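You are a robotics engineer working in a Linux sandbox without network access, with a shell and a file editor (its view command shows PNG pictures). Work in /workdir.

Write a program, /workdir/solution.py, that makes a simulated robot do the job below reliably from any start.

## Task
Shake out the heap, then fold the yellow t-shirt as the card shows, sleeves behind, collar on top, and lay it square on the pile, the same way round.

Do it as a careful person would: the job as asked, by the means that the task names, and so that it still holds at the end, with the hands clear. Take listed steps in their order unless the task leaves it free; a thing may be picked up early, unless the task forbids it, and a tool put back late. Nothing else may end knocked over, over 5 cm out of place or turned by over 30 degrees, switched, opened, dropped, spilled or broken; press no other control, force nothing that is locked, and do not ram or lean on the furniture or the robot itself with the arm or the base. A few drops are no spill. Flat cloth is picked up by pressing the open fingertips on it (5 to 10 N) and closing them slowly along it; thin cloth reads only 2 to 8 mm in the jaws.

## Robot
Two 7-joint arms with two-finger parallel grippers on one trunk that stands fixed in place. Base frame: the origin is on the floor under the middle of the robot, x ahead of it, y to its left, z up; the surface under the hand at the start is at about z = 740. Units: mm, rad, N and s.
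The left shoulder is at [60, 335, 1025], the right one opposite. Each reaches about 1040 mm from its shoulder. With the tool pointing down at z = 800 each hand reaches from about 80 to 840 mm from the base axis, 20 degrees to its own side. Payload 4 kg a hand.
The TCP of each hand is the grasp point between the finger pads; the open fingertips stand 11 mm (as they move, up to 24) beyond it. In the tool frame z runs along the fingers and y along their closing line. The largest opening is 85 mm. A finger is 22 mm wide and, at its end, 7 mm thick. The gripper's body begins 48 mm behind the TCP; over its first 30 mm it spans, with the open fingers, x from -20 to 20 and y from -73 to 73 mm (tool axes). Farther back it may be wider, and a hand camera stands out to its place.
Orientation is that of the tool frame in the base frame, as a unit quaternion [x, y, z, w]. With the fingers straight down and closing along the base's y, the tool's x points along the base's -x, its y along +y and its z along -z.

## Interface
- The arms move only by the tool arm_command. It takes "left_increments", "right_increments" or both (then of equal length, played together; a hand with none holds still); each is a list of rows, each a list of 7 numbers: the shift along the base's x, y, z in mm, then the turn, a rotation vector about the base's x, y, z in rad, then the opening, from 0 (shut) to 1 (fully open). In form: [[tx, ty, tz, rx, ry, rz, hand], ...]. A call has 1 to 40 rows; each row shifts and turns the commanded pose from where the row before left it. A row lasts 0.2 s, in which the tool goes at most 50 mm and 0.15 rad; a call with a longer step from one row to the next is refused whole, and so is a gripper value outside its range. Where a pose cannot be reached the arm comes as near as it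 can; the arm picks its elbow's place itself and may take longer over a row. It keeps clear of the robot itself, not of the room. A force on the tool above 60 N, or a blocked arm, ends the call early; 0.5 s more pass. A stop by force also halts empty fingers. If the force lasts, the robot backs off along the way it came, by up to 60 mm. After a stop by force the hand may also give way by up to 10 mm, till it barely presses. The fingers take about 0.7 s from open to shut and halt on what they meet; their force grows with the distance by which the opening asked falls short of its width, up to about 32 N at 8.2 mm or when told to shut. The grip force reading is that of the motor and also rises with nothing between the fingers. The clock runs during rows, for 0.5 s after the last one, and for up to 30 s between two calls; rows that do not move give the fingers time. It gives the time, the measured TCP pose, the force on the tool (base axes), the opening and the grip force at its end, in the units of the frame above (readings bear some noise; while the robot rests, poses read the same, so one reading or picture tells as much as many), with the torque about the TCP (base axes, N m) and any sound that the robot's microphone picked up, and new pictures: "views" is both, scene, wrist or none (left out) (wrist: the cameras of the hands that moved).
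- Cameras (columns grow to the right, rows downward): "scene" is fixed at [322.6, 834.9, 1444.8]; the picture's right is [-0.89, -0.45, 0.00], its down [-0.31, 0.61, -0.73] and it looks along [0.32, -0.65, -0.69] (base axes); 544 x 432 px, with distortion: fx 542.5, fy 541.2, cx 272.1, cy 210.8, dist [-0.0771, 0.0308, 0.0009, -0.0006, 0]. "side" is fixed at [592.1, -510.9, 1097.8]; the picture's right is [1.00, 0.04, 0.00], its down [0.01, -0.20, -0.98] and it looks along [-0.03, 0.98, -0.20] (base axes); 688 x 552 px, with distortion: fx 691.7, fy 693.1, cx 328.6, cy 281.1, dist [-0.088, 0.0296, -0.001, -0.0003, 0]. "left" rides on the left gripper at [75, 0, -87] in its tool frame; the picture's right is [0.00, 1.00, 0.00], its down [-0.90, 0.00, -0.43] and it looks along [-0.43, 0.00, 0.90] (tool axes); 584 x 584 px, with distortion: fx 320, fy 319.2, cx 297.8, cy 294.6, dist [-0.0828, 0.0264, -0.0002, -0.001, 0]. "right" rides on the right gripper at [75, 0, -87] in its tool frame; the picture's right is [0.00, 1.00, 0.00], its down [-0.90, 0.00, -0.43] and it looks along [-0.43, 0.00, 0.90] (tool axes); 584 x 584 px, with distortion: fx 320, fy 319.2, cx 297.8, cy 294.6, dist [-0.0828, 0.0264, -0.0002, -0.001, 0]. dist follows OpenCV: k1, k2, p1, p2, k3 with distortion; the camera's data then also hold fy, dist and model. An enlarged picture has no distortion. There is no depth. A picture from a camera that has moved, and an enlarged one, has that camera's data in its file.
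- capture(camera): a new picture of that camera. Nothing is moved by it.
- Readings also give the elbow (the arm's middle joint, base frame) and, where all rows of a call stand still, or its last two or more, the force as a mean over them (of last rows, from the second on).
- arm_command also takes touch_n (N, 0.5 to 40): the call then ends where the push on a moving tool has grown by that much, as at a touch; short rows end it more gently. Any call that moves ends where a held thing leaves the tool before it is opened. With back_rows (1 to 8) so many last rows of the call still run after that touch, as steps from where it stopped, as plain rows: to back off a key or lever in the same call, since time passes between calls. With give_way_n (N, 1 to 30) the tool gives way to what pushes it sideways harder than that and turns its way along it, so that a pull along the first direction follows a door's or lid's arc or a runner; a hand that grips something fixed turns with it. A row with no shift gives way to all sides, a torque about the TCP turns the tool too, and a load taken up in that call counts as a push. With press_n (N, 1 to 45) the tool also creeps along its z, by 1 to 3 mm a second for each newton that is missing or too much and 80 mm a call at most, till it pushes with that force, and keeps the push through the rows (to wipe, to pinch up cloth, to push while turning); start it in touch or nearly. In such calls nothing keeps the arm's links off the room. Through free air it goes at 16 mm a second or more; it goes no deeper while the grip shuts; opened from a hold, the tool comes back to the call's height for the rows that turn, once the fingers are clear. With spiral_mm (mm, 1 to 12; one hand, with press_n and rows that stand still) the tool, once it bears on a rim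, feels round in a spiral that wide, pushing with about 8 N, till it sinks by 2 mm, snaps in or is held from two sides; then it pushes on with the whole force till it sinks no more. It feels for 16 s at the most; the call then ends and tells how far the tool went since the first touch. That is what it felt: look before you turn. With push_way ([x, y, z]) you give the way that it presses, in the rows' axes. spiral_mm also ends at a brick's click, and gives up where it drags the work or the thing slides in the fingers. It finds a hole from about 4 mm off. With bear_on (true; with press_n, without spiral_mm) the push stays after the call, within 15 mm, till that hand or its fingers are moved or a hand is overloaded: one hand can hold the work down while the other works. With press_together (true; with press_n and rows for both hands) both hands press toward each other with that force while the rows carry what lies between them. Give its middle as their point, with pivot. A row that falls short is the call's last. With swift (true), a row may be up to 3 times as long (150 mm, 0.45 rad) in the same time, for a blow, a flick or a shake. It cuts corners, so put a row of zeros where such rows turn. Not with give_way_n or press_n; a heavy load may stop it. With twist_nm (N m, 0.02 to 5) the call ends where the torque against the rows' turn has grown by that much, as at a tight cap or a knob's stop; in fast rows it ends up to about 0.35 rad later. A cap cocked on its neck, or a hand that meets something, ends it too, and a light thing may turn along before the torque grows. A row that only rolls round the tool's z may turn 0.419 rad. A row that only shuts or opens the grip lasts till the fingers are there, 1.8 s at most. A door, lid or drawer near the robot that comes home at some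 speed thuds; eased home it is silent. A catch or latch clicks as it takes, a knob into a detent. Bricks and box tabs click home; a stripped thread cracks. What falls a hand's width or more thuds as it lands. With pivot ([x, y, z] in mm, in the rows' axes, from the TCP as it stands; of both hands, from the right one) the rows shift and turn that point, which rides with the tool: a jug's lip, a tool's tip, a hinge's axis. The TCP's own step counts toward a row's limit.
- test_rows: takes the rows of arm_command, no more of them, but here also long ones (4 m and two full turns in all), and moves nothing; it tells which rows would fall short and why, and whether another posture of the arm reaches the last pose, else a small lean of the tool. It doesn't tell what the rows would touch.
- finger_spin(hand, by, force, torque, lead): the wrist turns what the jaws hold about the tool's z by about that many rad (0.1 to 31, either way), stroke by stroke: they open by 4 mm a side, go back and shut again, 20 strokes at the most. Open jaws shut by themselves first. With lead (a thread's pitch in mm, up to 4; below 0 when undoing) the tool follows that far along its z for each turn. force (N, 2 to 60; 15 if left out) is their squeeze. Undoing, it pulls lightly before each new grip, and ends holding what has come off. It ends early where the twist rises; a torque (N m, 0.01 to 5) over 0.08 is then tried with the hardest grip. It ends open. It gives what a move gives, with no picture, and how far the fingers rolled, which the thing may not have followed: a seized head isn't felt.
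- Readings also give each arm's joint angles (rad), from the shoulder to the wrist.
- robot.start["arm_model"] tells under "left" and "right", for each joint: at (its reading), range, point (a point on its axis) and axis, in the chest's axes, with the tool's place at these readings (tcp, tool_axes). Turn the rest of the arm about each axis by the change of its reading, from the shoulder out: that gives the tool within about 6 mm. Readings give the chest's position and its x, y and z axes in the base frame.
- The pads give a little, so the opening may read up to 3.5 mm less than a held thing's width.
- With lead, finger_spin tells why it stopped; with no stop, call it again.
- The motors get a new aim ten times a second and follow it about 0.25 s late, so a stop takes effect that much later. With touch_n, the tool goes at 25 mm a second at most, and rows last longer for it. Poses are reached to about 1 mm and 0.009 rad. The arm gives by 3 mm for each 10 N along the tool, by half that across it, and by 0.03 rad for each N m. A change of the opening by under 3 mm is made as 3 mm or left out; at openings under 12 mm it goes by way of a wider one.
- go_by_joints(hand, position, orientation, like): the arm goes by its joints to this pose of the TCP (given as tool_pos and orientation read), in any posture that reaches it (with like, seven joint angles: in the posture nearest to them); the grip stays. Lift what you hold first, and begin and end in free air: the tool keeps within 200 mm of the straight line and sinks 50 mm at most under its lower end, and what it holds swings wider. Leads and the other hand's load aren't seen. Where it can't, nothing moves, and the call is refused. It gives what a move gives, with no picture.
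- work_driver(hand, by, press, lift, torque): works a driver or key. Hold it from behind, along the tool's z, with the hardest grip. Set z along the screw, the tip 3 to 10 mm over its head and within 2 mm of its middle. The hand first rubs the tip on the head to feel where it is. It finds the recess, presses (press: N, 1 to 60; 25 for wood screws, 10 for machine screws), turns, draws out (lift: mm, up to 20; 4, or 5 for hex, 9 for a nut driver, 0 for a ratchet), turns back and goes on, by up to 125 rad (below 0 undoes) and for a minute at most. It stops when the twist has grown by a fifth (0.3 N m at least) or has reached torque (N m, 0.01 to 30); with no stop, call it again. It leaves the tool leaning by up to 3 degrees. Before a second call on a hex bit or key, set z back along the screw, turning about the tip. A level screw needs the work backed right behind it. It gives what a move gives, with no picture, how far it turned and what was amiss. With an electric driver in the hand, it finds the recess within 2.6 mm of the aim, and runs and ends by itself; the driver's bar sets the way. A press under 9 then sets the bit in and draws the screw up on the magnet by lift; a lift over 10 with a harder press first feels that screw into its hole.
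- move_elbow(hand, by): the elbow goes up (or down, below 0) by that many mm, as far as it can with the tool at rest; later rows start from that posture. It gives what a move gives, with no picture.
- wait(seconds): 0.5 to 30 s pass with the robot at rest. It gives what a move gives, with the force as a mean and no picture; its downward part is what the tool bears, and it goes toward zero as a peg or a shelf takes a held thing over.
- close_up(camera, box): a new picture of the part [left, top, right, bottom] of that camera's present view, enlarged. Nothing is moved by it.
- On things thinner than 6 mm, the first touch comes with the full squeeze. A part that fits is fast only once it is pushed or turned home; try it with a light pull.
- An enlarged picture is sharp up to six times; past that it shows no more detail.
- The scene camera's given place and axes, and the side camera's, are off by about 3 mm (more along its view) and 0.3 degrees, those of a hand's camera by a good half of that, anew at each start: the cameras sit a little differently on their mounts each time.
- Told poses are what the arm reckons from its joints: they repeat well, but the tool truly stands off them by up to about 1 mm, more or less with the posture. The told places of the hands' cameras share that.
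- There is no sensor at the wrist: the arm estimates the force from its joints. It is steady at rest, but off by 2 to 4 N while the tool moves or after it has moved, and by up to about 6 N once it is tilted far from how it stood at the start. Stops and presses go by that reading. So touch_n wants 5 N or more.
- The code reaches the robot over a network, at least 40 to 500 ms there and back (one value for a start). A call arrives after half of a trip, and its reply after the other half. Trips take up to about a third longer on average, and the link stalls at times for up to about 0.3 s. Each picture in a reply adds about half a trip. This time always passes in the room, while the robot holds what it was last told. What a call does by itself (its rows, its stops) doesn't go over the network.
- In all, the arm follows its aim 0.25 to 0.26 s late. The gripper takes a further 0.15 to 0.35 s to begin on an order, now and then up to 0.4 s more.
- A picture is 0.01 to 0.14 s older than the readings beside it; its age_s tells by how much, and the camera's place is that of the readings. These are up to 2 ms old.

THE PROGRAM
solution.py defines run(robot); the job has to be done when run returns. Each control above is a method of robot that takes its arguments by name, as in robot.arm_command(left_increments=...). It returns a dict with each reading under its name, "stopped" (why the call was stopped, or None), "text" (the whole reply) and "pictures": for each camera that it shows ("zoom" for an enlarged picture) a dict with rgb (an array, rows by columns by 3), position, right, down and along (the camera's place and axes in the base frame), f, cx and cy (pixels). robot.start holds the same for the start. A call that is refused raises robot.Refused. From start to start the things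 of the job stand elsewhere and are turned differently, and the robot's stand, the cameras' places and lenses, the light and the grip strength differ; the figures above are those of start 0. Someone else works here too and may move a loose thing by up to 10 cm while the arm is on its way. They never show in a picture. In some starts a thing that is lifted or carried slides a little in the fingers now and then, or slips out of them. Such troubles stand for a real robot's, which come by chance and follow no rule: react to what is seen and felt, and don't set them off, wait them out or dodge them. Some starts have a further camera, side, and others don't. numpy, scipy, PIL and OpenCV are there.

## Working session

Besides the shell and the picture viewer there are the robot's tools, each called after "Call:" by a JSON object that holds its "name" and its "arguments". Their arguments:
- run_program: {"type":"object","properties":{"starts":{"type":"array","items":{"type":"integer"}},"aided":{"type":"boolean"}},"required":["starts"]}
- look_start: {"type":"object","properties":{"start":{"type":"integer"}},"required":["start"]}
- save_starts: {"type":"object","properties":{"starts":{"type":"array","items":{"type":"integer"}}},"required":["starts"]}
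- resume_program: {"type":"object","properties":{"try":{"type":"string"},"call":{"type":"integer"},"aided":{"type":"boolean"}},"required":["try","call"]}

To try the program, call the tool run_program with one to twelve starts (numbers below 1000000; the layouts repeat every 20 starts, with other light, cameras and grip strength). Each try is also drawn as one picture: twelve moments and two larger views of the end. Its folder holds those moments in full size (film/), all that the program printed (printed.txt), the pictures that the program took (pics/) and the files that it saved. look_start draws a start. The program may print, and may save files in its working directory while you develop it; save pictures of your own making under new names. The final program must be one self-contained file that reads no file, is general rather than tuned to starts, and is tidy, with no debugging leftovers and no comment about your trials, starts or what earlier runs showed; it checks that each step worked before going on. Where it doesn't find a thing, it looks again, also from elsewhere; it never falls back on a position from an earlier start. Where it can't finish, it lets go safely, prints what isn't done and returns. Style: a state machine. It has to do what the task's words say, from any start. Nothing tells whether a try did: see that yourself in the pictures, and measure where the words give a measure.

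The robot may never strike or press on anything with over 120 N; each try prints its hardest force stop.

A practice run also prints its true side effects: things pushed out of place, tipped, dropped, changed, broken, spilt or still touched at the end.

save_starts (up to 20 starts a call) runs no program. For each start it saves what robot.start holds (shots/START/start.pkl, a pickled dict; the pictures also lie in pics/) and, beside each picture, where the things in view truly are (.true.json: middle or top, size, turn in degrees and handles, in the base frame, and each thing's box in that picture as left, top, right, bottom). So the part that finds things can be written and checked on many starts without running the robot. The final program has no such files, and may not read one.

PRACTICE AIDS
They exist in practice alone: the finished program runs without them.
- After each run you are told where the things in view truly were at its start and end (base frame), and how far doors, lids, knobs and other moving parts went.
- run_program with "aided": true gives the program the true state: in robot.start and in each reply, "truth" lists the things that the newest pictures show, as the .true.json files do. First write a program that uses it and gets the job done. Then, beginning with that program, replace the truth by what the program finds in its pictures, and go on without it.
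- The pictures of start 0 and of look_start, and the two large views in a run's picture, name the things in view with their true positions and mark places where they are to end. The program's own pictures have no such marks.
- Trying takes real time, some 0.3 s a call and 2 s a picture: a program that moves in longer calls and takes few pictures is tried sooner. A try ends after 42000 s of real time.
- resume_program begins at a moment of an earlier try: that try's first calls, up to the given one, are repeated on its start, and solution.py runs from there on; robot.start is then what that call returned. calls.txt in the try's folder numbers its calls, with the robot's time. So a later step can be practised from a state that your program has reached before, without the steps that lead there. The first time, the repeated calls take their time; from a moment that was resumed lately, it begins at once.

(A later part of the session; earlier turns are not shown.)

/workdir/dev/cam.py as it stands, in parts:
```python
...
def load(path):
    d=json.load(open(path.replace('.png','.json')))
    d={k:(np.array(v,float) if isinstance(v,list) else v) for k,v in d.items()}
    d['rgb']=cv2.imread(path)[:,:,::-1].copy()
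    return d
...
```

View /workdir/out/a.png

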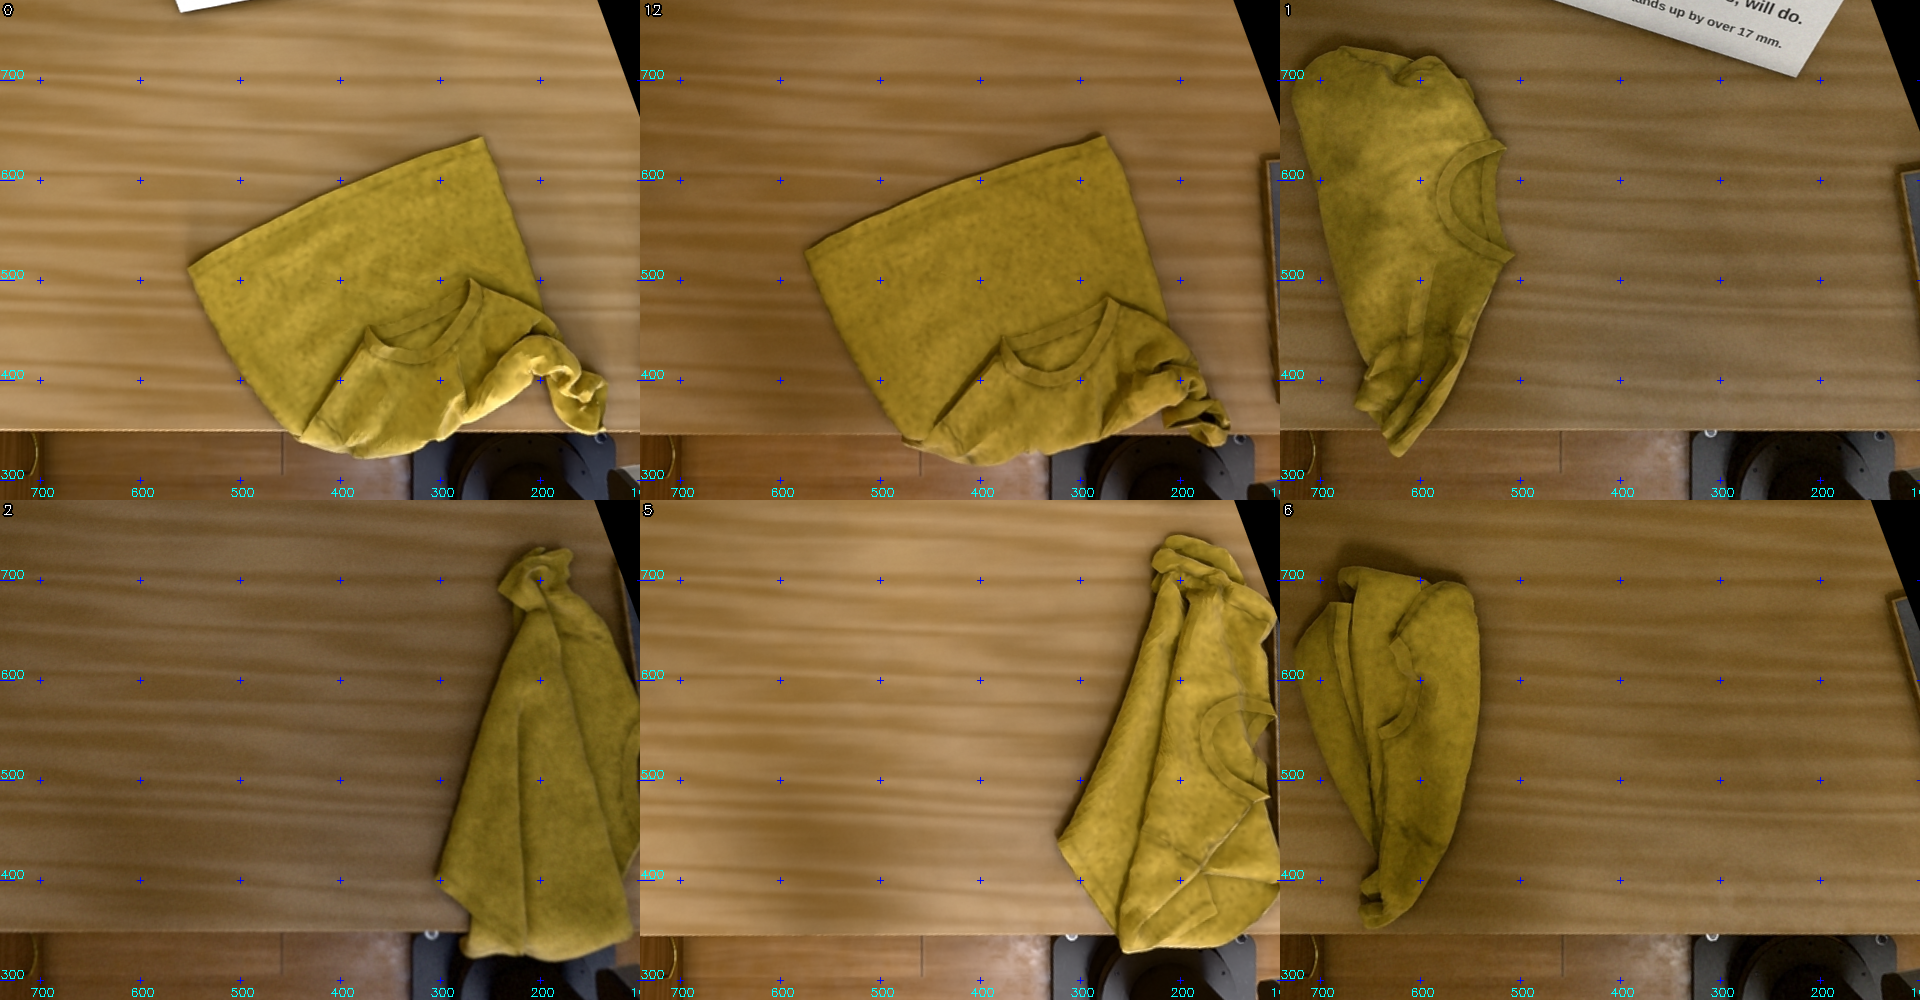

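```bash
cd /workdir; cat > dev/lib2.py <<'E'
import time, math, pickle
import numpy as np, cv2
from scipy.spatial.transform import Rotation as Rot
H=('left','right')
TABLE=740.0
SH={'left':np.array([60,333,1025.]),'right':np.array([60,-333,1025.])}
UP=np.array([0,0,1.])
NOSE=22.0
def unit(deg): return np.array([math.cos(math.radians(deg)),math.sin(math.radians(deg))])
def head(v): return math.degrees(math.atan2(v[1],v[0]))
def wrap(a,p=360.): return (a+p/2)%p-p/2
def nrm(v): return v/np.linalg.norm(v)
def rot(yaw,lean):
    return Rot.from_rotvec([lean[1],-lean[0],0],degrees=True)*Rot.from_euler('ZX',[yaw,180],degrees=True)
def tiplen(w): return 11+math.sqrt(57.1**2-(w/2-5.4)**2)-43.4
def bearing(h,p): return head(np.array(p[:2])-SH[h][:2])
def pose(xy,z,yaw,lean=(0,0)): return np.array([xy[0],xy[1],z,yaw,lean[0],lean[1]],float)
def joints(h,P):
    zt=rot(P[3],P[4:]).apply(UP); W=P[:3]-(309.5+NOSE)*zt; d=W-SH[h]; L=np.linalg.norm(d); e=d/L
    a=(L*L+420.8**2-314.4**2)/(2*L); up=nrm(UP-e*e[2])
    E=SH[h]+a*e+up*math.sqrt(max(420.8**2-a*a,0))
    return E,W,L,math.acos(np.clip(nrm(W-E)@zt,-1,1))
def reaches(h,P,far=716):
    _,_,L,bend=joints(h,P); return 270<L<=far and bend<1.98
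def reach(h,P):
    P=np.array(P,float); b=unit(bearing(h,P))
    for k in range(0,90):
        Q=P.copy(); Q[4:]+=b*k
        if reaches(h,Q): return Q
    return P
def pinch_pose(h,xy,line,tilt=0.0,toward=None,maxtilt=60,yawnear=None):
    """closing line as near `line` as the reach allows; lean only about the closing line"""
    b=bearing(h,xy); best=None
    for yaw in np.arange(b-165,b+166,3.0):
        dev=abs(wrap(yaw+90-line,180))
        for t in np.arange(-24,maxtilt+1,2.0):
            lean=unit(yaw)*t
            if toward is not None and lean@unit(toward)<tilt*0.8: continue
            P=pose(xy,TABLE+8,yaw,lean)
            c=dev+0.5*abs(abs(t)-tilt)+(0.05*abs(yaw-b) if yawnear is None else 0.3*abs(yaw-yawnear))
            if (best is None or c<best[0]) and reaches(h,P,722): best=(c,P)
    return None if best is None else best[1]
class Rig:
    def __init__(s,robot):
        s.r=robot; s.last=robot.start; s.t0=time.time(); s.truth=robot.start.get('truth'); s.f=open('log.txt','w')
        s.grip={h:(1.0 if s.last[h+'_grip_width']>80 else 0.0 if s.last[h+'_grip_width']<14 else s.last[h+'_grip_width']/85) for h in H}
        s.P={};s.p={};s.q={}
        for h in H: s.sync(h)
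    def say(s,*a): print(*a,file=s.f,flush=True)
    def sync(s,h):
        s.p[h]=np.array(s.last[h+'_tool_pos'],float); q=s.q[h]=Rot.from_quat(s.last[h+'_orientation'])
        z=q.apply(UP); t=math.degrees(math.acos(np.clip(-z[2],-1,1))); lean=z[:2]/max(np.linalg.norm(z[:2]),1e-9)*t
        yaw=head((Rot.from_rotvec([lean[1],-lean[0],0],degrees=True).inv()*q).apply([1,0,0]))
        near=s.P[h][3] if h in s.P else bearing(h,s.p[h])+math.degrees(s.last[h+'_joint angles'][6])*(-1 if h=='left' else 1)
        s.P[h]=pose(s.p[h]+NOSE*z,s.p[h][2]+NOSE*z[2],near+wrap(yaw-near),lean)
    def log(s,tag=''):
        l=s.last
        s.say(f"[{tag}] t={l['time_s']:.1f} real={time.time()-s.t0:.0f}", *[f"{h[0]}:{l[h+'_tool_pos']} F{l[h+'_wrist_force']} w{l[h+'_grip_width']} g{l[h+'_grip_force']}" for h in H])
        for ln in l['text'].split('\n'):
            if ln and not ln.startswith(('time_s','left_','right_','chest','left joints','right joints')): s.say('     >',ln[:300])
    def cmd(s,rows,tag='',**kw):
        n=len(next(iter(rows.values())))
        for i in range(0,n,40):
            s.last=s.r.arm_command(**{h+'_increments':[[float(x) for x in r] for r in v[i:i+40]] for h,v in rows.items()},**kw)
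            if s.last['stopped']: break
        s.log(tag)
        for h,v in rows.items():
            s.grip[h]=v[-1][6]
            err=np.linalg.norm(np.array(s.last[h+'_tool_pos'])-s.p[h]); ae=(Rot.from_quat(s.last[h+'_orientation'])*s.q[h].inv()).magnitude()
            if s.last['stopped'] or 'press_n' in kw or err>8 or ae>.08:
                if 'press_n' not in kw: s.say('     ! off',h,round(err,1),round(ae,2),s.last[h+'_joint angles'],s.last[h+'_elbow'])
                s.sync(h)
        return s.last
    def path(s,ways,step=45,tag='',**kw):
        """ways: dicts hand->pose, optional 'grip' (value or dict), 'n', 'step'"""
        hands=[h for h in H if any(h in w for w in ways)]
        rows={h:[] for h in hands}; g=dict(s.grip); k=3 if kw.get('swift') else 1
        for w in ways:
            T={h:(s.P[h] if w.get(h) is None else np.array(w[h],float)) for h in hands}
            if 'grip' in w: g.update(w['grip'] if isinstance(w['grip'],dict) else {h:w['grip'] for h in hands if h in w})
            n=max([w.get('n',1)]+[math.ceil(np.linalg.norm(T[h][:3]-s.P[h][:3])/w.get('step',step)) for h in hands])
            while True:
                seg={};ok=True
                for h in hands:
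                    p,q=s.p[h],s.q[h]; seg[h]=[]
                    for i in range(n):
                        P=s.P[h]+(T[h]-s.P[h])*(i+1)/n; nq=rot(P[3],P[4:]); np_=P[:3]-NOSE*nq.apply(UP); rv=(nq*q.inv()).as_rotvec()
                        ok&=np.linalg.norm(rv)<.147*k and np.linalg.norm(np_-p)<49.5*k
                        seg[h].append([*(np_-p),*rv,g[h]]); p,q=np_,nq
                    seg[h]=(seg[h],p,q)
                if ok: break
                n+=1
            for h in hands: rows[h]+=seg[h][0]; s.p[h],s.q[h]=seg[h][1:]; s.P[h]=T[h]
        return s.cmd(rows,tag,**kw)
    def go(s,tag='',**w): return s.path([w],tag=tag)
    def at(s,h,d=(0,0,0)): return s.P[h]+np.array([*d,0,0,0],float)
    def note(s,tag=''):
        t=s.shirt()
        if t: s.say('     truth',tag,{k:(np.round(v).astype(int).tolist() if isinstance(v,list) else v) for k,v in t.items() if k not in('name','box')})
    def shot(s,cam):
        r=s.r.capture(camera=cam); s.truth=r.get('truth'); return r['pictures'][cam]
    def zoom(s,cam,box):
        r=s.r.close_up(camera=cam,box=[int(b) for b in box]); return r['pictures']['zoom']
    def shirt(s,key='yellow'):
        for t in (s.truth or []):
            if key in t['name']: return t
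    def keep(s,name,pic):
        with open(name+'.pkl','wb') as f: pickle.dump({**pic,'truth':s.truth},f)
    def pinch(s,T,w,force=7,z0=TABLE,tag='pinch',high=110):
        W=w if isinstance(w,dict) else {h:w for h in T}
        def above(h,dz):
            P=T[h].copy(); t=math.radians(np.linalg.norm(P[4:]))
            P[2]=z0+dz+(tiplen(W[h])-NOSE)*math.cos(t)+9*math.sin(t); return P
        s.path([{**{h:reach(h,above(h,high)) for h in T},'grip':{h:W[h]/85 for h in T}},{h:above(h,30) for h in T},{**{h:above(h,6) for h in T},'step':13}],tag=tag+' near')
        s.cmd({h:[[0,0,0,0,0,0,W[h]/85]]*5+[[0,0,0,0,0,0,0]]*2 for h in T},tag,press_n=force,push_way=[0,0,-1])
        return all(s.last[h+'_grip_width']>1 for h in T)
    def release(s,hands,w=40,away=None,tag='release'):
        away=away or {h:(0,0,25) for h in hands}
        s.path([{**{h:None for h in hands},'grip':w/85},{**{h:s.at(h,away[h]) for h in hands},'step':12},{h:reach(h,s.at(h,np.array(away[h])+[0,0,80])) for h in hands}],tag=tag)
STARTS={0:454.9,1:352.3,2:295.1,3:332.7,4:303.8,5:436.0,6:484.3,7:458.9,8:453.7,9:348.3,10:394.9,11:500.0,12:388.0,13:420.6,14:479.6,15:442.7,16:511.4,17:375.8,18:482.7,19:363.0}
def which(robot):
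    return min(STARTS,key=lambda k:abs(STARTS[k]-robot.start['left_tool_pos'][0]))
E
cat > dev/p3.py <<'E'
# start: hem x, centre y, variants
VAR={2:dict(hx=790,yc=350,lay='drag',fold='perp',top='top',tw=50),
     5:dict(hx=780,yc=375,lay='slope',fold='par',top='side',tw=50),
     8:dict(hx=785,yc=360,lay='slope',fold='perp',top='diag',tw=60),
     12:dict(hx=790,yc=375,lay='drag',fold='single',top='top',tw=70),
     16:dict(hx=790,yc=350,lay='drag',fold='par',top='top',tw=35),
     0:dict(hx=750,yc=360,lay='slope',fold='par',top='clamp',tw=60),
     6:dict(hx=750,yc=360,lay='drag',fold='perp',top='clamp',tw=60),
     9:dict(hx=780,yc=330,lay='fast',fold='single',top='side',tw=70),
     14:dict(hx=780,yc=360,lay='fast',fold='perp',top='side',tw=35),
     15:dict(hx=750,yc=360,lay='fast',fold='par',top='clamp',tw=60),
     17:dict(hx=750,yc=350,lay='slope',fold='perp',top='clamp',tw=60),
     10:dict(hx=750,yc=350,lay='drag',fold='par',top='diag',tw=45)}
def look(R,name,y=390):
    R.path([{'left':pose((490,y),1200,0,(8,0)),'right':pose((400,-60),1050,45,unit(45)*15),'grip':1.0}],tag='look '+name)
    R.keep(name+'_wide',R.shot('left')); R.note(name)
    R.keep(name+'_zoom',R.zoom('left',[115,0,485,370]))
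    return R.shirt()
def tension(R):
    e=nrm(R.P['left'][:3]-R.P['right'][:3])
    return (np.array(R.last['right_wrist_force'])-np.array(R.last['left_wrist_force']))@e/2
def pair(mid,z,ang,sep,yl,yr,ll=(0,0),lr=(0,0)):
    d=unit(ang)*sep/2; mid=np.array(mid,float)
    return {'left':reach('left',pose(mid+d,z,yl,ll)),'right':reach('right',pose(mid-d,z,yr,lr))}
def s1(R,v):
    t=look(R,'heap',430); s=sorted(t['own_corners'][2:],key=lambda p:p[1])
    pr=np.array(s[0][:2]); pl=np.array(s[1][:2]); ang=head(pl-pr)
    T={'left':pinch_pose('left',pl,ang+90,yawnear=ang),'right':pinch_pose('right',pr,ang+90)}
    R.pinch(T,50,high=130)
    yl,yr=T['left'][3]-ang+90,T['right'][3]
    sep=300
    R.path([{**{h:R.at(h,(0,0,50)) for h in H},'step':25},pair((520,380),1130,90,sep,yl,yr)],tag='lift')
    while sep<520:
        R.say('     tension',sep,round(tension(R),1))
        if tension(R)>2.2 and sep>340: sep-=25; break
        sep+=40; R.path([pair((520,380),1130,90,sep,yl,yr)],tag='spread')
    w=[pair((520,380),1130,90,sep,yl,yr)]
    for dx in(-70,0,-70,0): w+=[{h:w[0][h]+[dx,0,0,0,0,0] for h in H},{h:None for h in H}]
    R.path(w,tag='shake',swift=True,step=140)
    R.shot('scene');R.note('hang')
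    R.path([pair((535,280),1110,45,sep,yl-45,yr,lr=unit(70)*35),pair((535,170),1060,5,sep,yl-80,yr,ll=unit(-20)*20,lr=unit(75)*50),
            pair((535,300),900,0,sep-20,yl-85,yr,ll=unit(0)*20,lr=unit(75)*50),pair((535,470),780,0,310,yl-85,yr,ll=unit(0)*20,lr=unit(75)*50)],tag='lay side')
    R.release(H,60)
def s2(R,v):
    t=look(R,'s1',380); c=np.array(t['own_corners'])[:,:2]
    # face down with the hem far has own corner 0 on the left
    a,b=c[0],c[1]; e=nrm(a-b); n=np.array([-e[1],e[0]]); n*=np.sign(n@(np.array(t['centre'][:2])-(a+b)/2))
    if np.linalg.norm(a-b)<240: R.say('no hem'); return False
    pl,pr=a-e*22+n*16,b+e*22+n*16; ang=head(e)
    if ang<-90: ang+=360
    near=ang<90
    T={'left':pinch_pose('left',pl,ang+90,tilt=20 if near else 0,toward=0 if near else None,yawnear=ang if near else ang-180),
       'right':pinch_pose('right',pr,ang+90+(40 if near else 0),tilt=40 if near else 0,toward=60 if near else None)}
    R.say('     T',T,ang)
    R.pinch(T,40)
    sep=np.linalg.norm(pl-pr)-6; mid=(pl+pr)/2
    yl=T['left'][3]+90-ang; yr=T['right'][3]+(90-ang)*.5
    yc=v['yc']; hx=v['hx']-18
    R.path([{**{h:R.at(h,(0,0,40)) for h in H},'step':20},
            pair((mid+[520,yc])/2,930,(ang*.4+54),sep,T['left'][3]*.4+yl*.6,T['right'][3]*.4+yr*.6,lr=unit(60)*30),
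            pair((480,yc),1220,90,sep,yl,yr)],tag='lift hem')
    w=[pair((480,yc),1220,90,sep,yl,yr)]
    for dx in(-70,0): w+=[{h:w[0][h]+[dx,0,0,0,0,0] for h in H},{h:None for h in H}]
    R.path(w,tag='shake',swift=True,step=140)
    R.keep('hang_scene',R.shot('scene'));R.note('hang');R.keep('hang_side',R.shot('side'))
    end=lambda x,z:pair((x,yc),z,90,sep,yl,yr,ll=(20,0))
    if v['lay']=='drag':
        R.path([pair((290,yc),1200,90,sep,yl,yr),pair((290,yc),900,90,sep,yl,yr),pair((400,yc),800,90,sep,yl,yr),end(hx-40,775),{**end(hx,754),'step':20}],tag='lay far')
    elif v['lay']=='slope':
        R.path([pair((290,yc),1200,90,sep,yl,yr),pair((300,yc),1090,90,sep,yl,yr),end(hx-40,790),{**end(hx,754),'step':20}],tag='lay far')
    else:
        R.path([pair((290,yc),1200,90,sep,yl,yr),pair((290,yc),1050,90,sep,yl,yr),{**end(hx-60,800),'step':110},{**end(hx,754),'step':30}],tag='lay far',swift=True)
    R.release(H,40,{h:(0,0,25) for h in H})
    return True
def frame(t):
    c=np.array(t['own_corners'])[:,:2]; o=(c[0]+c[1])/2; u=nrm(np.array(t['neck'][:2])-o); n=np.array([u[1],-u[0]])
    return o,u,n,np.linalg.norm(np.array(t['neck'][:2])-o)+12,c
def arc(R,goal,height,n=9,tag='fold'):
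    S={h:R.P[h].copy() for h in goal}; ways=[]
    for i in range(1,n+1):
        a=math.pi*i/n; f=(1-math.cos(a))/2*.6+.4*i/n; w={}
        for h in goal:
            P=S[h]+(goal[h]-S[h])*f; P[2]+=height[h]*math.sin(a); w[h]=reach(h,P)
        ways.append(w)
    R.path(ways,tag=tag)
def side(R,v,F,sg):
    o,u,n,L,_=F; out=n*sg; line=88; take=8; mode=v['fold']; oh=head(out)
    if mode=='par':
        ph=o+u*22+out*146; TH=pinch_pose('left',ph,head(u),yawnear=-sg*90 if sg>0 else 90); ah=146-8-line
        TH[4:]=-out*30
    else:
        ph=o+u*20+out*146; TH=pinch_pose('left',ph,oh,tilt=15,toward=0); ah=146-18-line
    GH=TH.copy(); GH[:2]-=out*(2*ah-take); GH[2]=TABLE+20; GH[4:]=out*35+(0 if mode=='par' else np.array([15,0]))
    if mode=='single':
        ps=o+u*(L-100)+out*222; TS=pinch_pose('left',ps,oh,yawnear=0); a=222-18-line
        R.pinch({'left':TS},40); GS=TS.copy(); GS[:2]-=out*(2*a-take); GS[2]=TABLE+20; GS[4:]=out*35
        arc(R,{'left':GS},{'left':a*.6}); R.release(['left'],40,{'left':(*(-out*25),15)})
        t=look(R,f'sleeve{sg}'); c=np.array(t['own_corners'])[:2,:2]; k=c[np.argmax(c@out)]
        TH[:2]=k+u*20-out*14; R.pinch({'left':TH},36); arc(R,{'left':GH},{'left':ah*.7},n=6); R.release(['left'],36,{'left':(*(-out*25),15)})
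        return
    vs=200 if sg>0 else 215
    ps=o+u*(L-(78 if sg>0 else 92))+out*vs; TS=pinch_pose('right',ps,head(u),tilt=48,toward=70,maxtilt=66)
    if TS is None: R.say('sleeve out of reach',ps); ps-=out*25; vs-=25; TS=pinch_pose('right',ps,head(u),tilt=48,toward=70,maxtilt=70)
    a=vs-12-line; GS=TS.copy(); GS[:2]-=out*(2*a-take); GS[2]=TABLE+22
    R.say('     T',TH,TS)
    R.pinch({'left':TH,'right':TS},{'left':36,'right':44})
    arc(R,{'left':GH,'right':GS},{'left':ah*.7,'right':a*.6})
    R.keep(f'fold{sg}_scene',R.shot('scene'))
    R.release(H,40,{'left':(*(-out*25),15),'right':(*(-out*15),25)})
def hemup(R,v,F,t):
    o,u,n,L,_=F; c=np.array(t['own_corners'])[:2,:2]; top=np.array(t['neck'][:2])+u*12
    hem=top-u*((top-c.mean(0))@u)
    pl,pr=hem+u*14+n*55,hem+u*16-n*55
    T={'left':pinch_pose('left',pl,head(u),tilt=14,toward=-90,yawnear=90),'right':pinch_pose('right',pr,head(u),maxtilt=58)}
    R.say('     T',T); R.pinch(T,44)
    d=(top-hem)@u-10-2*32+0
    G={h:T[h].copy() for h in H}
    for h in H: G[h][:2]+=u*d; G[h][2]=TABLE+28
    G['left'][4:]=(20,-14); G['right'][4:]=unit(60)*40
    arc(R,G,{h:110 for h in H},n=12)
    R.keep('hem_scene',R.shot('scene'))
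    R.release(H,44,{h:(*(u*25),20) for h in H})
def turn(R,v,F,t):
    o,u,n,L,_=F; top=np.array(t['neck'][:2])+u*10; m=v['top']; w=v['tw']
    R.shot('right'); pile=R.shirt('blue'); pc=np.array(pile['centre'][:2]); pu=unit(pile['yaw']+90)
    if m=='clamp':
        sep=130; inset=36
        T={'left':pose(top-u*inset+n*sep/2,TABLE+12,90,(26,-26)),'right':pose(top-u*inset-n*sep/2,TABLE+12,90,(24,34))}
        back={h:T[h]+[-50,0,0,0,0,0] for h in H}
        R.path([{**{h:reach(h,back[h]+[0,0,120,0,0,0]) for h in H},'grip':w/85},back,{**T,'step':17},{h:None for h in H},{**{h:None for h in H},'grip':0}],tag='clamp')
    else:
        if m=='top':
            sep=130; inset=w/2-6; lines=(head(u),head(u)); yn=(90,90)
        elif m=='side':
            sep=180-2*(w/2-8); inset=28; lines=(head(n),head(n)); yn=(0,0)
        else:
            sep=180-2*(w*.35-2); inset=w*.35+2; lines=(head(u)-45,head(u)+45); yn=(45,135)
        T={'left':pinch_pose('left',top-u*inset+n*sep/2,lines[0],tilt=0 if m=='side' else 14,toward=None if m=='side' else -90,yawnear=yn[0]),
           'right':pinch_pose('right',top-u*inset-n*sep/2,lines[1],tilt=0 if m=='side' else 20,toward=None if m=='side' else 90,yawnear=yn[1])}
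        R.say('     T',T); R.pinch(T,w,force=9,z0=TABLE+10)
        if m=='top': inset=w-6
        if m=='side': sep=180-2*(w-8)
    R.keep('top_left',R.shot('left'));R.keep('top_right',R.shot('right'))
    sep=min(sep+ (30 if m=='side' else 0),np.linalg.norm((R.P['left']-R.P['right'])[:2]))
    a0=head(n); a1=head(pu)+90; yl,yr=R.P['left'][3],R.P['right'][3]; d=a1-a0
    mid=(R.P['left'][:2]+R.P['right'][:2])/2; free=220-inset
    pn=np.array([-pu[1],pu[0]]); Z=pile['foot_top_z'][1]
    at=lambda s,z:pair(pc+pu*s,z,a1,sep,yl+d,yr+d,ll=-pn*18,lr=pn*18)
    ways=[{**pair(mid-u*8,TABLE+45,a0,sep,yl,yr,ll=R.P['left'][4:],lr=R.P['right'][4:]),'step':18},
          pair(mid-u*60,TABLE+140,a0,sep,yl,yr,ll=(0,-18),lr=(0,25)),pair(mid-u*110,Z+free+35,a0,sep,yl,yr,ll=(0,-18),lr=(0,25)),at(-125,Z+free+30)]
    R.path(ways,tag='carry')
    R.keep('carry_scene',R.shot('scene'));R.note('carry');R.keep('carry_side',R.shot('side'))
    ways=[{**at(-105,Z+free),'step':20}]
    for k in range(1,9):
        f=k/8; ways.append(at(-105+(free-5)*f**.85,Z+22+(free-22)*(1-f)))
    R.path(ways,tag='lay pile')
    R.keep('laid_scene',R.shot('scene'));R.note('laid')
    R.release(H,max(w,50),{h:(*(pu*25),25) for h in H})
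    R.path([{'left':pose((490,390),1100,0,(8,0)),'right':reach('right',pose(pc+[-40,0],1060,30,unit(30)*10)),'grip':1.0}],tag='look end')
    R.keep('end_wide',R.shot('right')); R.note('end'); R.keep('end_zoom',R.zoom('right',[130,20,470,360])); R.keep('end_scene',R.shot('scene')); R.keep('end_side',R.shot('side'))
def run(robot):
    R=Rig(robot); k=which(robot); v=VAR[k]; R.say(k,v)
    s1(R,v)
    if not s2(R,v): return
    t=look(R,'flat'); F=frame(t)
    if t['lies_open']<0.8 or F[3]<390: return
    side(R,v,F,-1); t=look(R,'side1')
    c=np.array(t['own_corners'])[:,:2]; o,u,n,L,_=F
    side(R,v,(c[0]-n*160,u,n,L,c),1); t=look(R,'side2')
    hemup(R,v,F,t); t=look(R,'packet')
    turn(R,v,F,t)
E
cat dev/lib2.py dev/p3.py > solution.py
cat > dev/fake.py <<'E'
# dry-run harness: kinematic stand-in for the robot, to catch coding errors and reach/collision trouble before a slow run
import pickle, json, sys, os, numpy as np, copy
from scipy.spatial.transform import Rotation as Rot
class Refused(Exception): pass
SH={'left':np.array([60,333,1025.]),'right':np.array([60,-333,1025.])}
def spheres(h,p,q):
    x,y,z=q.apply(np.eye(3)); W=p-309.5*z; d=W-SH[h]; L=np.linalg.norm(d); e=d/L
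    a=(L*L+420.8**2-314.4**2)/(2*L); up=np.array([0,0,1.])-e*e[2]; up/=np.linalg.norm(up)
    E=SH[h]+a*e+up*np.sqrt(max(420.8**2-a*a,0)); S=[]
    for A,B,r,nm in((SH[h]-[0,0,150],SH[h],48,'base'),(SH[h],E,48,'upper'),(E,W,42,'fore'),(W,p-100*z,42,'wrist'),(p-70*z-25*y,p-70*z+25*y,30,'palm'),(p-40*z,p+10*z,18,'finger')):
        S+=[(A+(B-A)*f,r,nm) for f in np.linspace(0,1,9)]
    S+=[(p+75*x-92*z,24,'cam'),(p+58*x-170*z,34,'vis')]
    f=(W-E)/np.linalg.norm(W-E); bend=np.arccos(np.clip(f@z,-1,1))
    o=f-z*(f@z); j7=np.degrees(np.arctan2(o@y,o@x))
    return S,L,bend,j7
class Fake:
    Refused=Refused
    def __init__(s,k):
        s.start=pickle.load(open(f'/workdir/shots/{k}/start.pkl','rb'))
        s.start['truth']=json.load(open(f'/workdir/shots/{k}/pics/000_right.true.json'))['things']+json.load(open(f'/workdir/shots/{k}/pics/000_left.true.json'))['things']
        s.st=copy.copy(s.start); s.st['text']=''; s.n=0
    def arm_command(s,**kw):
        st=copy.copy(s.st); k=3 if kw.get('swift') else 1
        R={h:kw.get(h+'_increments') for h in SH}; n={len(r) for r in R.values() if r is not None}; assert len(n)==1; n=n.pop(); assert 1<=n<=40
        p={h:np.array(st[h+'_tool_pos']) for h in SH}; q={h:Rot.from_quat(st[h+'_orientation']) for h in SH}; warn={}
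        for i in range(n):
            S={}
            for h in SH:
                if R[h] is not None:
                    r=R[h][i]; assert np.linalg.norm(r[:3])<=50*k and np.linalg.norm(r[3:6])<=.15*k and 0<=r[6]<=1,r
                    p[h]=p[h]+r[:3];q[h]=Rot.from_rotvec(r[3:6])*q[h]; st[h+'_grip_width']=max(3,85*r[6])
                S[h],L,bend,j7=spheres(h,p[h],q[h])
                if L>727: warn[h+' reach']=round(L)
                if bend>2.04: warn[h+' bend']=round(bend,2)
                if abs(j7)>172 and s.n>0: warn[h+' j7']=round(j7)
                for c,r,nm in S[h][36:]:
                    if nm in('cam','vis','palm') and c[2]-r<745 and c[0]>330: warn[h+' low '+nm]=round(c[2]-r)
            A=np.array([c for c,_,_ in S['left']]);B=np.array([c for c,_,_ in S['right']])
            D=np.linalg.norm(A[:,None]-B[None],axis=2)-np.array([r for _,r,_ in S['left']])[:,None]-np.array([r for _,r,_ in S['right']])[None]
            a,b=np.unravel_index(D.argmin(),D.shape)
            if D.min()<25 and D.min()<warn.get('gap',(99,))[0]: warn['gap']=(round(D.min()),S['left'][a][2],S['right'][b][2],i,n)
        for h in SH: st[h+'_tool_pos']=[round(float(x),2) for x in p[h]];st[h+'_orientation']=list(q[h].as_quat())
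        st['text']=('WARN '+str(warn)) if warn else ''
        st['time_s']+=.2*n+.5; s.st=st; s.n+=1; return st
    def capture(s,camera): return s.st
    def close_up(s,camera,box): return {'pictures':{'zoom':s.st['pictures'][camera]}}
    def wait(s,seconds): return s.st
E
cat > dev/dry3.py <<'E'
import sys,os; sys.path.insert(0,'/workdir/dev')
from fake import *
os.makedirs('/tmp/dry',exist_ok=True); os.chdir('/tmp/dry')
for k in map(int,sys.argv[1:]):
    g={}; exec(open('/workdir/solution.py').read(),g); v=g['VAR'][k]; hx,yc=v['hx'],v['yc']; lk=g['look']
    def look(R,name,y=390):
        t=lk(R,name,y)
        if name=='heap': return t
        if name=='s1':
            c=[[695,230,0],[385,230,0]]
            return dict(own_corners=(c if k%2 else c[::-1])+c,centre=[540,380,0])
        c=[[hx,yc+160,0],[hx,yc-160,0]]
        if name=='side2': c=[[hx,yc+20,0],[hx,yc-20,0]]
        return dict(own_corners=c+c,neck=[hx-428,yc,0],lies_open=1)
    g['look']=look; g['tension']=lambda R:3*(np.linalg.norm((R.P['left']-R.P['right'])[:2])>400); g['Rig'].keep=lambda *a:None
    g['run'](Fake(k)); L=open('log.txt').read().split('\n'); print(L[0],[l for l in L if l.startswith('[')][-1][:30])
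    for a,b in zip(L,L[1:]):
        if 'WARN' in b: print('  ',a[:28],b[11:])
E
python3 dev/dry3.py 2 5 8 12 0 9
```

```text
2 {'hx': 790, 'yc': 350, 'lay': 'drag', 'fold': 'perp', 'top': 'top', 'tw': 50} [look end] t=104.5 real=1 l:[4
   [pinch near] t=31.6 real=0 l  {'gap': (-17, 'wrist', 'fore', 10, 15)}
   [pinch] t=33.5 real=0 l:[407  {'gap': (-15, 'wrist', 'fore', 6, 7)}
   [lift hem] t=37.4 real=0 l:[  {'gap': (-16, 'wrist', 'fore', 0, 17)}
   [fold] t=82.9 real=1 l:[402.  {'right j7': 180}
5 {'hx': 780, 'yc': 375, 'lay': 'slope', 'fold': 'par', 'top': 'side', 'tw': 50} [look end] t=104.7 real=1 l:[4
   [pinch near] t=52.1 real=0 l  {'left reach': 748}
   [pinch] t=54.0 real=0 l:[757  {'left reach': 748}
   [pinch near] t=65.8 real=0 l  {'left reach': 783}
   [pinch] t=67.7 real=0 l:[758  {'left reach': 783}
   [fold] t=70.8 real=0 l:[758.  {'left reach': 747}
   [carry] t=98.0 real=1 l:[430  {'gap': (19, 'palm', 'palm', 1, 18)}
8 {'hx': 785, 'yc': 360, 'lay': 'slope', 'fold': 'perp', 'top': 'diag', 'tw': 60} [look end] t=103.3 real=1 l:[4
   [pinch near] t=31.6 real=0 l  {'gap': (-17, 'wrist', 'fore', 10, 15)}
   [pinch] t=33.5 real=0 l:[407  {'gap': (-15, 'wrist', 'fore', 6, 7)}
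   [lift hem] t=37.4 real=0 l:[  {'gap': (-16, 'wrist', 'fore', 0, 17)}
12 {'hx': 790, 'yc': 375, 'lay': 'drag', 'fold': 'single', 'top': 'top', 'tw': 70} [look end] t=124.9 real=1 l:[4
   [pinch near] t=31.6 real=0 l  {'gap': (-17, 'wrist', 'fore', 10, 15)}
   [pinch] t=33.5 real=0 l:[407  {'gap': (-15, 'wrist', 'fore', 6, 7)}
   [lift hem] t=37.4 real=0 l:[  {'gap': (-16, 'wrist', 'fore', 0, 17)}
0 {'hx': 750, 'yc': 360, 'lay': 'slope', 'fold': 'par', 'top': 'clamp', 'tw': 60} [look end] t=106.4 real=1 l:[4
   [pinch near] t=31.6 real=0 l  {'gap': (-17, 'wrist', 'fore', 10, 15)}
   [pinch] t=33.5 real=0 l:[407  {'gap': (-15, 'wrist', 'fore', 6, 7)}
   [lift hem] t=37.4 real=0 l:[  {'gap': (-16, 'wrist', 'fore', 0, 17)}
   [pinch near] t=51.7 real=0 l  {'left reach': 727}
   [pinch near] t=65.4 real=0 l  {'left reach': 749}
   [pinch] t=67.3 real=0 l:[728  {'left reach': 749}
   [fold] t=84.9 real=1 l:[348.  {'right j7': 173, 'left j7': -174}
   [look packet] t=90.7 real=1   {'left j7': 179}
9 {'hx': 780, 'yc': 330, 'lay': 'fast', 'fold': 'single', 'top': 'side', 'tw': 70} [look end] t=124.3 real=1 l:[4
   [fold] t=102.3 real=1 l:[378  {'right j7': -172}
   [look packet] t=108.1 real=1  {'left j7': 178}
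   [pinch near] t=111.2 real=1   {'gap': (16, 'palm', 'palm', 8, 13)}
   [pinch] t=113.1 real=1 l:[37  {'gap': (16, 'palm', 'palm', 0, 7)}
   [carry] t=117.4 real=1 l:[49  {'gap': (-24, 'palm', 'palm', 2, 19)}
```

```bash
cd /workdir; python3 - <<'E'
s=open('dev/p3.py').read()
s=s.replace("tilt=20 if near else 0,toward=0 if near else None,yawnear=ang if near else ang-180)","tilt=0 if near else 22,toward=None if near else -90,yawnear=90 if near else 90)")
s=s.replace("yl=T['left'][3]+90-ang;","yl=T['left'][3]+90-ang; yl=float(np.clip(yl,-140,150));")
s=s.replace("""ph=o+u*22+out*146; TH=pinch_pose('left',ph,head(u),yawnear=-sg*90 if sg>0 else 90); ah=146-8-line
        TH[4:]=-out*30""","""ph=o+u*22+out*146; ah=146-8-line
        TH=pinch_pose('left',ph,head(u),yawnear=-90)""")
s=s.replace("TH=pinch_pose('left',ph,oh,tilt=15,toward=0)","TH=pinch_pose('left',ph,oh,tilt=28,toward=0)")
s=s.replace("np.array([15,0]))","np.array([25,0]))")
s=s.replace("TS=pinch_pose('right',ps,head(u),tilt=48,toward=70,maxtilt=66)","TS=pinch_pose('right',ps,head(u),tilt=22,toward=70,maxtilt=66)")
s=s.replace("a=vs-12-line; GS=TS.copy(); GS[:2]-=out*(2*a-take); GS[2]=TABLE+22\n","""a=vs-12-line; GS=TS.copy(); GS[:2]-=out*(2*a-take); GS[2]=TABLE+22; GS[4:]=unit(65)*35
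    if mode=='par' and sg<0:
        TS=pinch_pose('left',ps,head(u),yawnear=90); TH=pinch_pose('right',ph,head(u),maxtilt=50)
        GS=TS.copy(); GS[:2]-=out*(2*a-take); GS[2]=TABLE+22; GS[4:]=out*35
        GH=TH.copy(); GH[:2]-=out*(2*(ah-6)-take); GH[2]=TABLE+20
        R.say('     T',TH,TS); R.pinch({'left':TS,'right':TH},{'left':44,'right':36})
        arc(R,{'left':GS,'right':GH},{'right':ah*.7,'left':a*.6}); R.keep(f'fold{sg}_scene',R.shot('scene'))
        R.release(H,40,{'left':(*(-out*25),15),'right':(*(-out*15),25)}); return
    if mode=='par': GH[4:]+=[20,0]; TH=pinch_pose('left',ph,-45,tilt=25,toward=45)
    GH[3]=TH[3]
""")
s=s.replace("G['left'][4:]=(20,-14); G['right'][4:]=unit(60)*40","G['left'][4:]=(0,-16); G['right'][4:]=unit(80)*18")
s=s.replace("sep=min(sep+ (30 if m=='side' else 0),np.linalg.norm((R.P['left']-R.P['right'])[:2]))","sep=np.linalg.norm((R.P['left']-R.P['right'])[:2])-(8 if m=='side' else 0)")
s=s.replace("        if m=='side': sep=180-2*(w-8)\n","")
s=s.replace("fold='single',top='side',tw=70","fold='single',top='side',tw=44").replace("top='side',tw=50","top='side',tw=44")
open('dev/p3.py','w').write(s)
s=open('dev/fake.py').read()
s=s.replace("if abs(j7)>172","if bend<.2 and bend<warn.get(h+' sing',9): warn[h+' sing']=round(bend,2)\n                if abs(j7)>172")
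open('dev/fake.py','w').write(s)
E
cat dev/lib2.py dev/p3.py > solution.py;python3 dev/dry3.py 2 5 8 12 0 9 14 15 17 10 16 6| sed 's/np.float64//g'
```

```text
2 {'hx': 790, 'yc': 350, 'lay': 'drag', 'fold': 'perp', 'top': 'top', 'tw': 50} [look end] t=104.7 real=1 l:[4
   [lay side] t=23.3 real=0 l:[  {'right sing': (0.13)}
   [release] t=25.0 real=0 l:[6  {'right sing': (0.13)}
   [pinch near] t=31.6 real=0 l  {'gap': (5, 'wrist', 'wrist', 12, 15)}
   [pinch] t=33.5 real=0 l:[412  {'gap': (5, 'wrist', 'wrist', 0, 7)}
   [lift hem] t=37.6 real=0 l:[  {'gap': (5, 'wrist', 'wrist', 0, 18)}
5 {'hx': 780, 'yc': 375, 'lay': 'slope', 'fold': 'par', 'top': 'side', 'tw': 44} [look end] t=103.1 real=1 l:[4
   [lay side] t=23.3 real=0 l:[  {'right sing': (0.13)}
   [release] t=25.0 real=0 l:[6  {'right sing': (0.13)}
   [lift hem] t=37.2 real=0 l:[  {'right sing': (0.19)}
8 {'hx': 785, 'yc': 360, 'lay': 'slope', 'fold': 'perp', 'top': 'diag', 'tw': 60} [look end] t=103.5 real=1 l:[4
   [lay side] t=23.3 real=0 l:[  {'right sing': (0.13)}
   [release] t=25.0 real=0 l:[6  {'right sing': (0.13)}
   [pinch near] t=31.6 real=0 l  {'gap': (5, 'wrist', 'wrist', 12, 15)}
   [pinch] t=33.5 real=0 l:[412  {'gap': (5, 'wrist', 'wrist', 0, 7)}
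   [lift hem] t=37.6 real=0 l:[  {'gap': (5, 'wrist', 'wrist', 0, 18)}
12 {'hx': 790, 'yc': 375, 'lay': 'drag', 'fold': 'single', 'top': 'top', 'tw': 70} [look end] t=125.1 real=1 l:[4
   [lay side] t=23.3 real=0 l:[  {'right sing': (0.13)}
   [release] t=25.0 real=0 l:[6  {'right sing': (0.13)}
   [pinch near] t=31.6 real=0 l  {'gap': (5, 'wrist', 'wrist', 12, 15)}
   [pinch] t=33.5 real=0 l:[412  {'gap': (5, 'wrist', 'wrist', 0, 7)}
   [lift hem] t=37.6 real=0 l:[  {'gap': (5, 'wrist', 'wrist', 0, 18)}
0 {'hx': 750, 'yc': 360, 'lay': 'slope', 'fold': 'par', 'top': 'clamp', 'tw': 60} [look end] t=102.4 real=1 l:[4
   [lay side] t=23.3 real=0 l:[  {'right sing': (0.13)}
   [release] t=25.0 real=0 l:[6  {'right sing': (0.13)}
   [pinch near] t=31.6 real=0 l  {'gap': (5, 'wrist', 'wrist', 12, 15)}
   [pinch] t=33.5 real=0 l:[412  {'gap': (5, 'wrist', 'wrist', 0, 7)}
   [lift hem] t=37.6 real=0 l:[  {'gap': (5, 'wrist', 'wrist', 0, 18)}
   [carry] t=95.5 real=1 l:[388  {'right sing': (0.07)}
9 {'hx': 780, 'yc': 330, 'lay': 'fast', 'fold': 'single', 'top': 'side', 'tw': 44} [look end] t=121.3 real=1 l:[4
   [lay side] t=23.3 real=0 l:[  {'right sing': (0.13)}
   [release] t=25.0 real=0 l:[6  {'right sing': (0.13)}
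   [lift hem] t=37.2 real=0 l:[  {'right sing': (0.18)}
14 {'hx': 780, 'yc': 360, 'lay': 'fast', 'fold': 'perp', 'top': 'side', 'tw': 35} [look end] t=101.7 real=1 l:[4
   [lay side] t=23.3 real=0 l:[  {'right sing': (0.13)}
   [release] t=25.0 real=0 l:[6  {'right sing': (0.13)}
   [pinch near] t=31.6 real=0 l  {'gap': (5, 'wrist', 'wrist', 12, 15)}
   [pinch] t=33.5 real=0 l:[412  {'gap': (5, 'wrist', 'wrist', 0, 7)}
   [lift hem] t=37.6 real=0 l:[  {'gap': (5, 'wrist', 'wrist', 0, 18)}
15 {'hx': 750, 'yc': 360, 'lay': 'fast', 'fold': 'par', 'top': 'clamp', 'tw': 60} [look end] t=101.6 real=1 l:[4
   [lay side] t=23.3 real=0 l:[  {'right sing': (0.13)}
   [release] t=25.0 real=0 l:[6  {'right sing': (0.13)}
   [lift hem] t=37.2 real=0 l:[  {'right sing': (0.19)}
   [carry] t=94.3 real=1 l:[453  {'right sing': (0.07)}
17 {'hx': 750, 'yc': 350, 'lay': 'slope', 'fold': 'perp', 'top': 'clamp', 'tw': 60} [look end] t=104.0 real=1 l:[4
   [lay side] t=23.3 real=0 l:[  {'right sing': (0.13)}
   [release] t=25.0 real=0 l:[6  {'right sing': (0.13)}
   [lift hem] t=37.2 real=0 l:[  {'right sing': (0.19)}
   [fold] t=55.7 real=0 l:[721.  {'right sing': (0.19)}
   [release] t=57.4 real=0 l:[7  {'right sing': (0.19)}
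   [fold] t=68.6 real=0 l:[721.  {'right sing': (0.18)}
   [release] t=70.3 real=0 l:[7  {'right sing': (0.18)}
   [clamp] t=92.6 real=1 l:[338  {'left j7': -177}
   [carry] t=96.9 real=1 l:[481  {'right sing': (0.06)}
10 {'hx': 750, 'yc': 350, 'lay': 'drag', 'fold': 'par', 'top': 'diag', 'tw': 45} [look end] t=104.5 real=1 l:[4
   [lay side] t=23.3 real=0 l:[  {'right sing': (0.13)}
   [release] t=25.0 real=0 l:[6  {'right sing': (0.13)}
   [pinch near] t=31.6 real=0 l  {'gap': (5, 'wrist', 'wrist', 12, 15)}
   [pinch] t=33.5 real=0 l:[412  {'gap': (5, 'wrist', 'wrist', 0, 7)}
   [lift hem] t=37.6 real=0 l:[  {'gap': (5, 'wrist', 'wrist', 0, 18)}
   [fold] t=70.0 real=1 l:[720.  {'right sing': (0.18)}
   [release] t=71.7 real=1 l:[7  {'right sing': (0.18)}
   [release] t=101.0 real=1 l:[  {'right reach': 741}
16 {'hx': 790, 'yc': 350, 'lay': 'drag', 'fold': 'par', 'top': 'top', 'tw': 35} [look end] t=104.5 real=1 l:[4
   [lay side] t=23.3 real=0 l:[  {'right sing': (0.13)}
   [release] t=25.0 real=0 l:[6  {'right sing': (0.13)}
   [pinch near] t=31.6 real=0 l  {'gap': (5, 'wrist', 'wrist', 12, 15)}
   [pinch] t=33.5 real=0 l:[412  {'gap': (5, 'wrist', 'wrist', 0, 7)}
   [lift hem] t=37.6 real=0 l:[  {'gap': (5, 'wrist', 'wrist', 0, 18)}
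6 {'hx': 750, 'yc': 360, 'lay': 'drag', 'fold': 'perp', 'top': 'clamp', 'tw': 60} [look end] t=103.8 real=1 l:[4
   [lay side] t=23.3 real=0 l:[  {'right sing': (0.13)}
   [release] t=25.0 real=0 l:[6  {'right sing': (0.13)}
   [pinch near] t=31.6 real=0 l  {'gap': (5, 'wrist', 'wrist', 12, 15)}
   [pinch] t=33.5 real=0 l:[412  {'gap': (5, 'wrist', 'wrist', 0, 7)}
   [lift hem] t=37.6 real=0 l:[  {'gap': (5, 'wrist', 'wrist', 0, 18)}
   [carry] t=96.3 real=1 l:[455  {'right sing': (0.07)}
```

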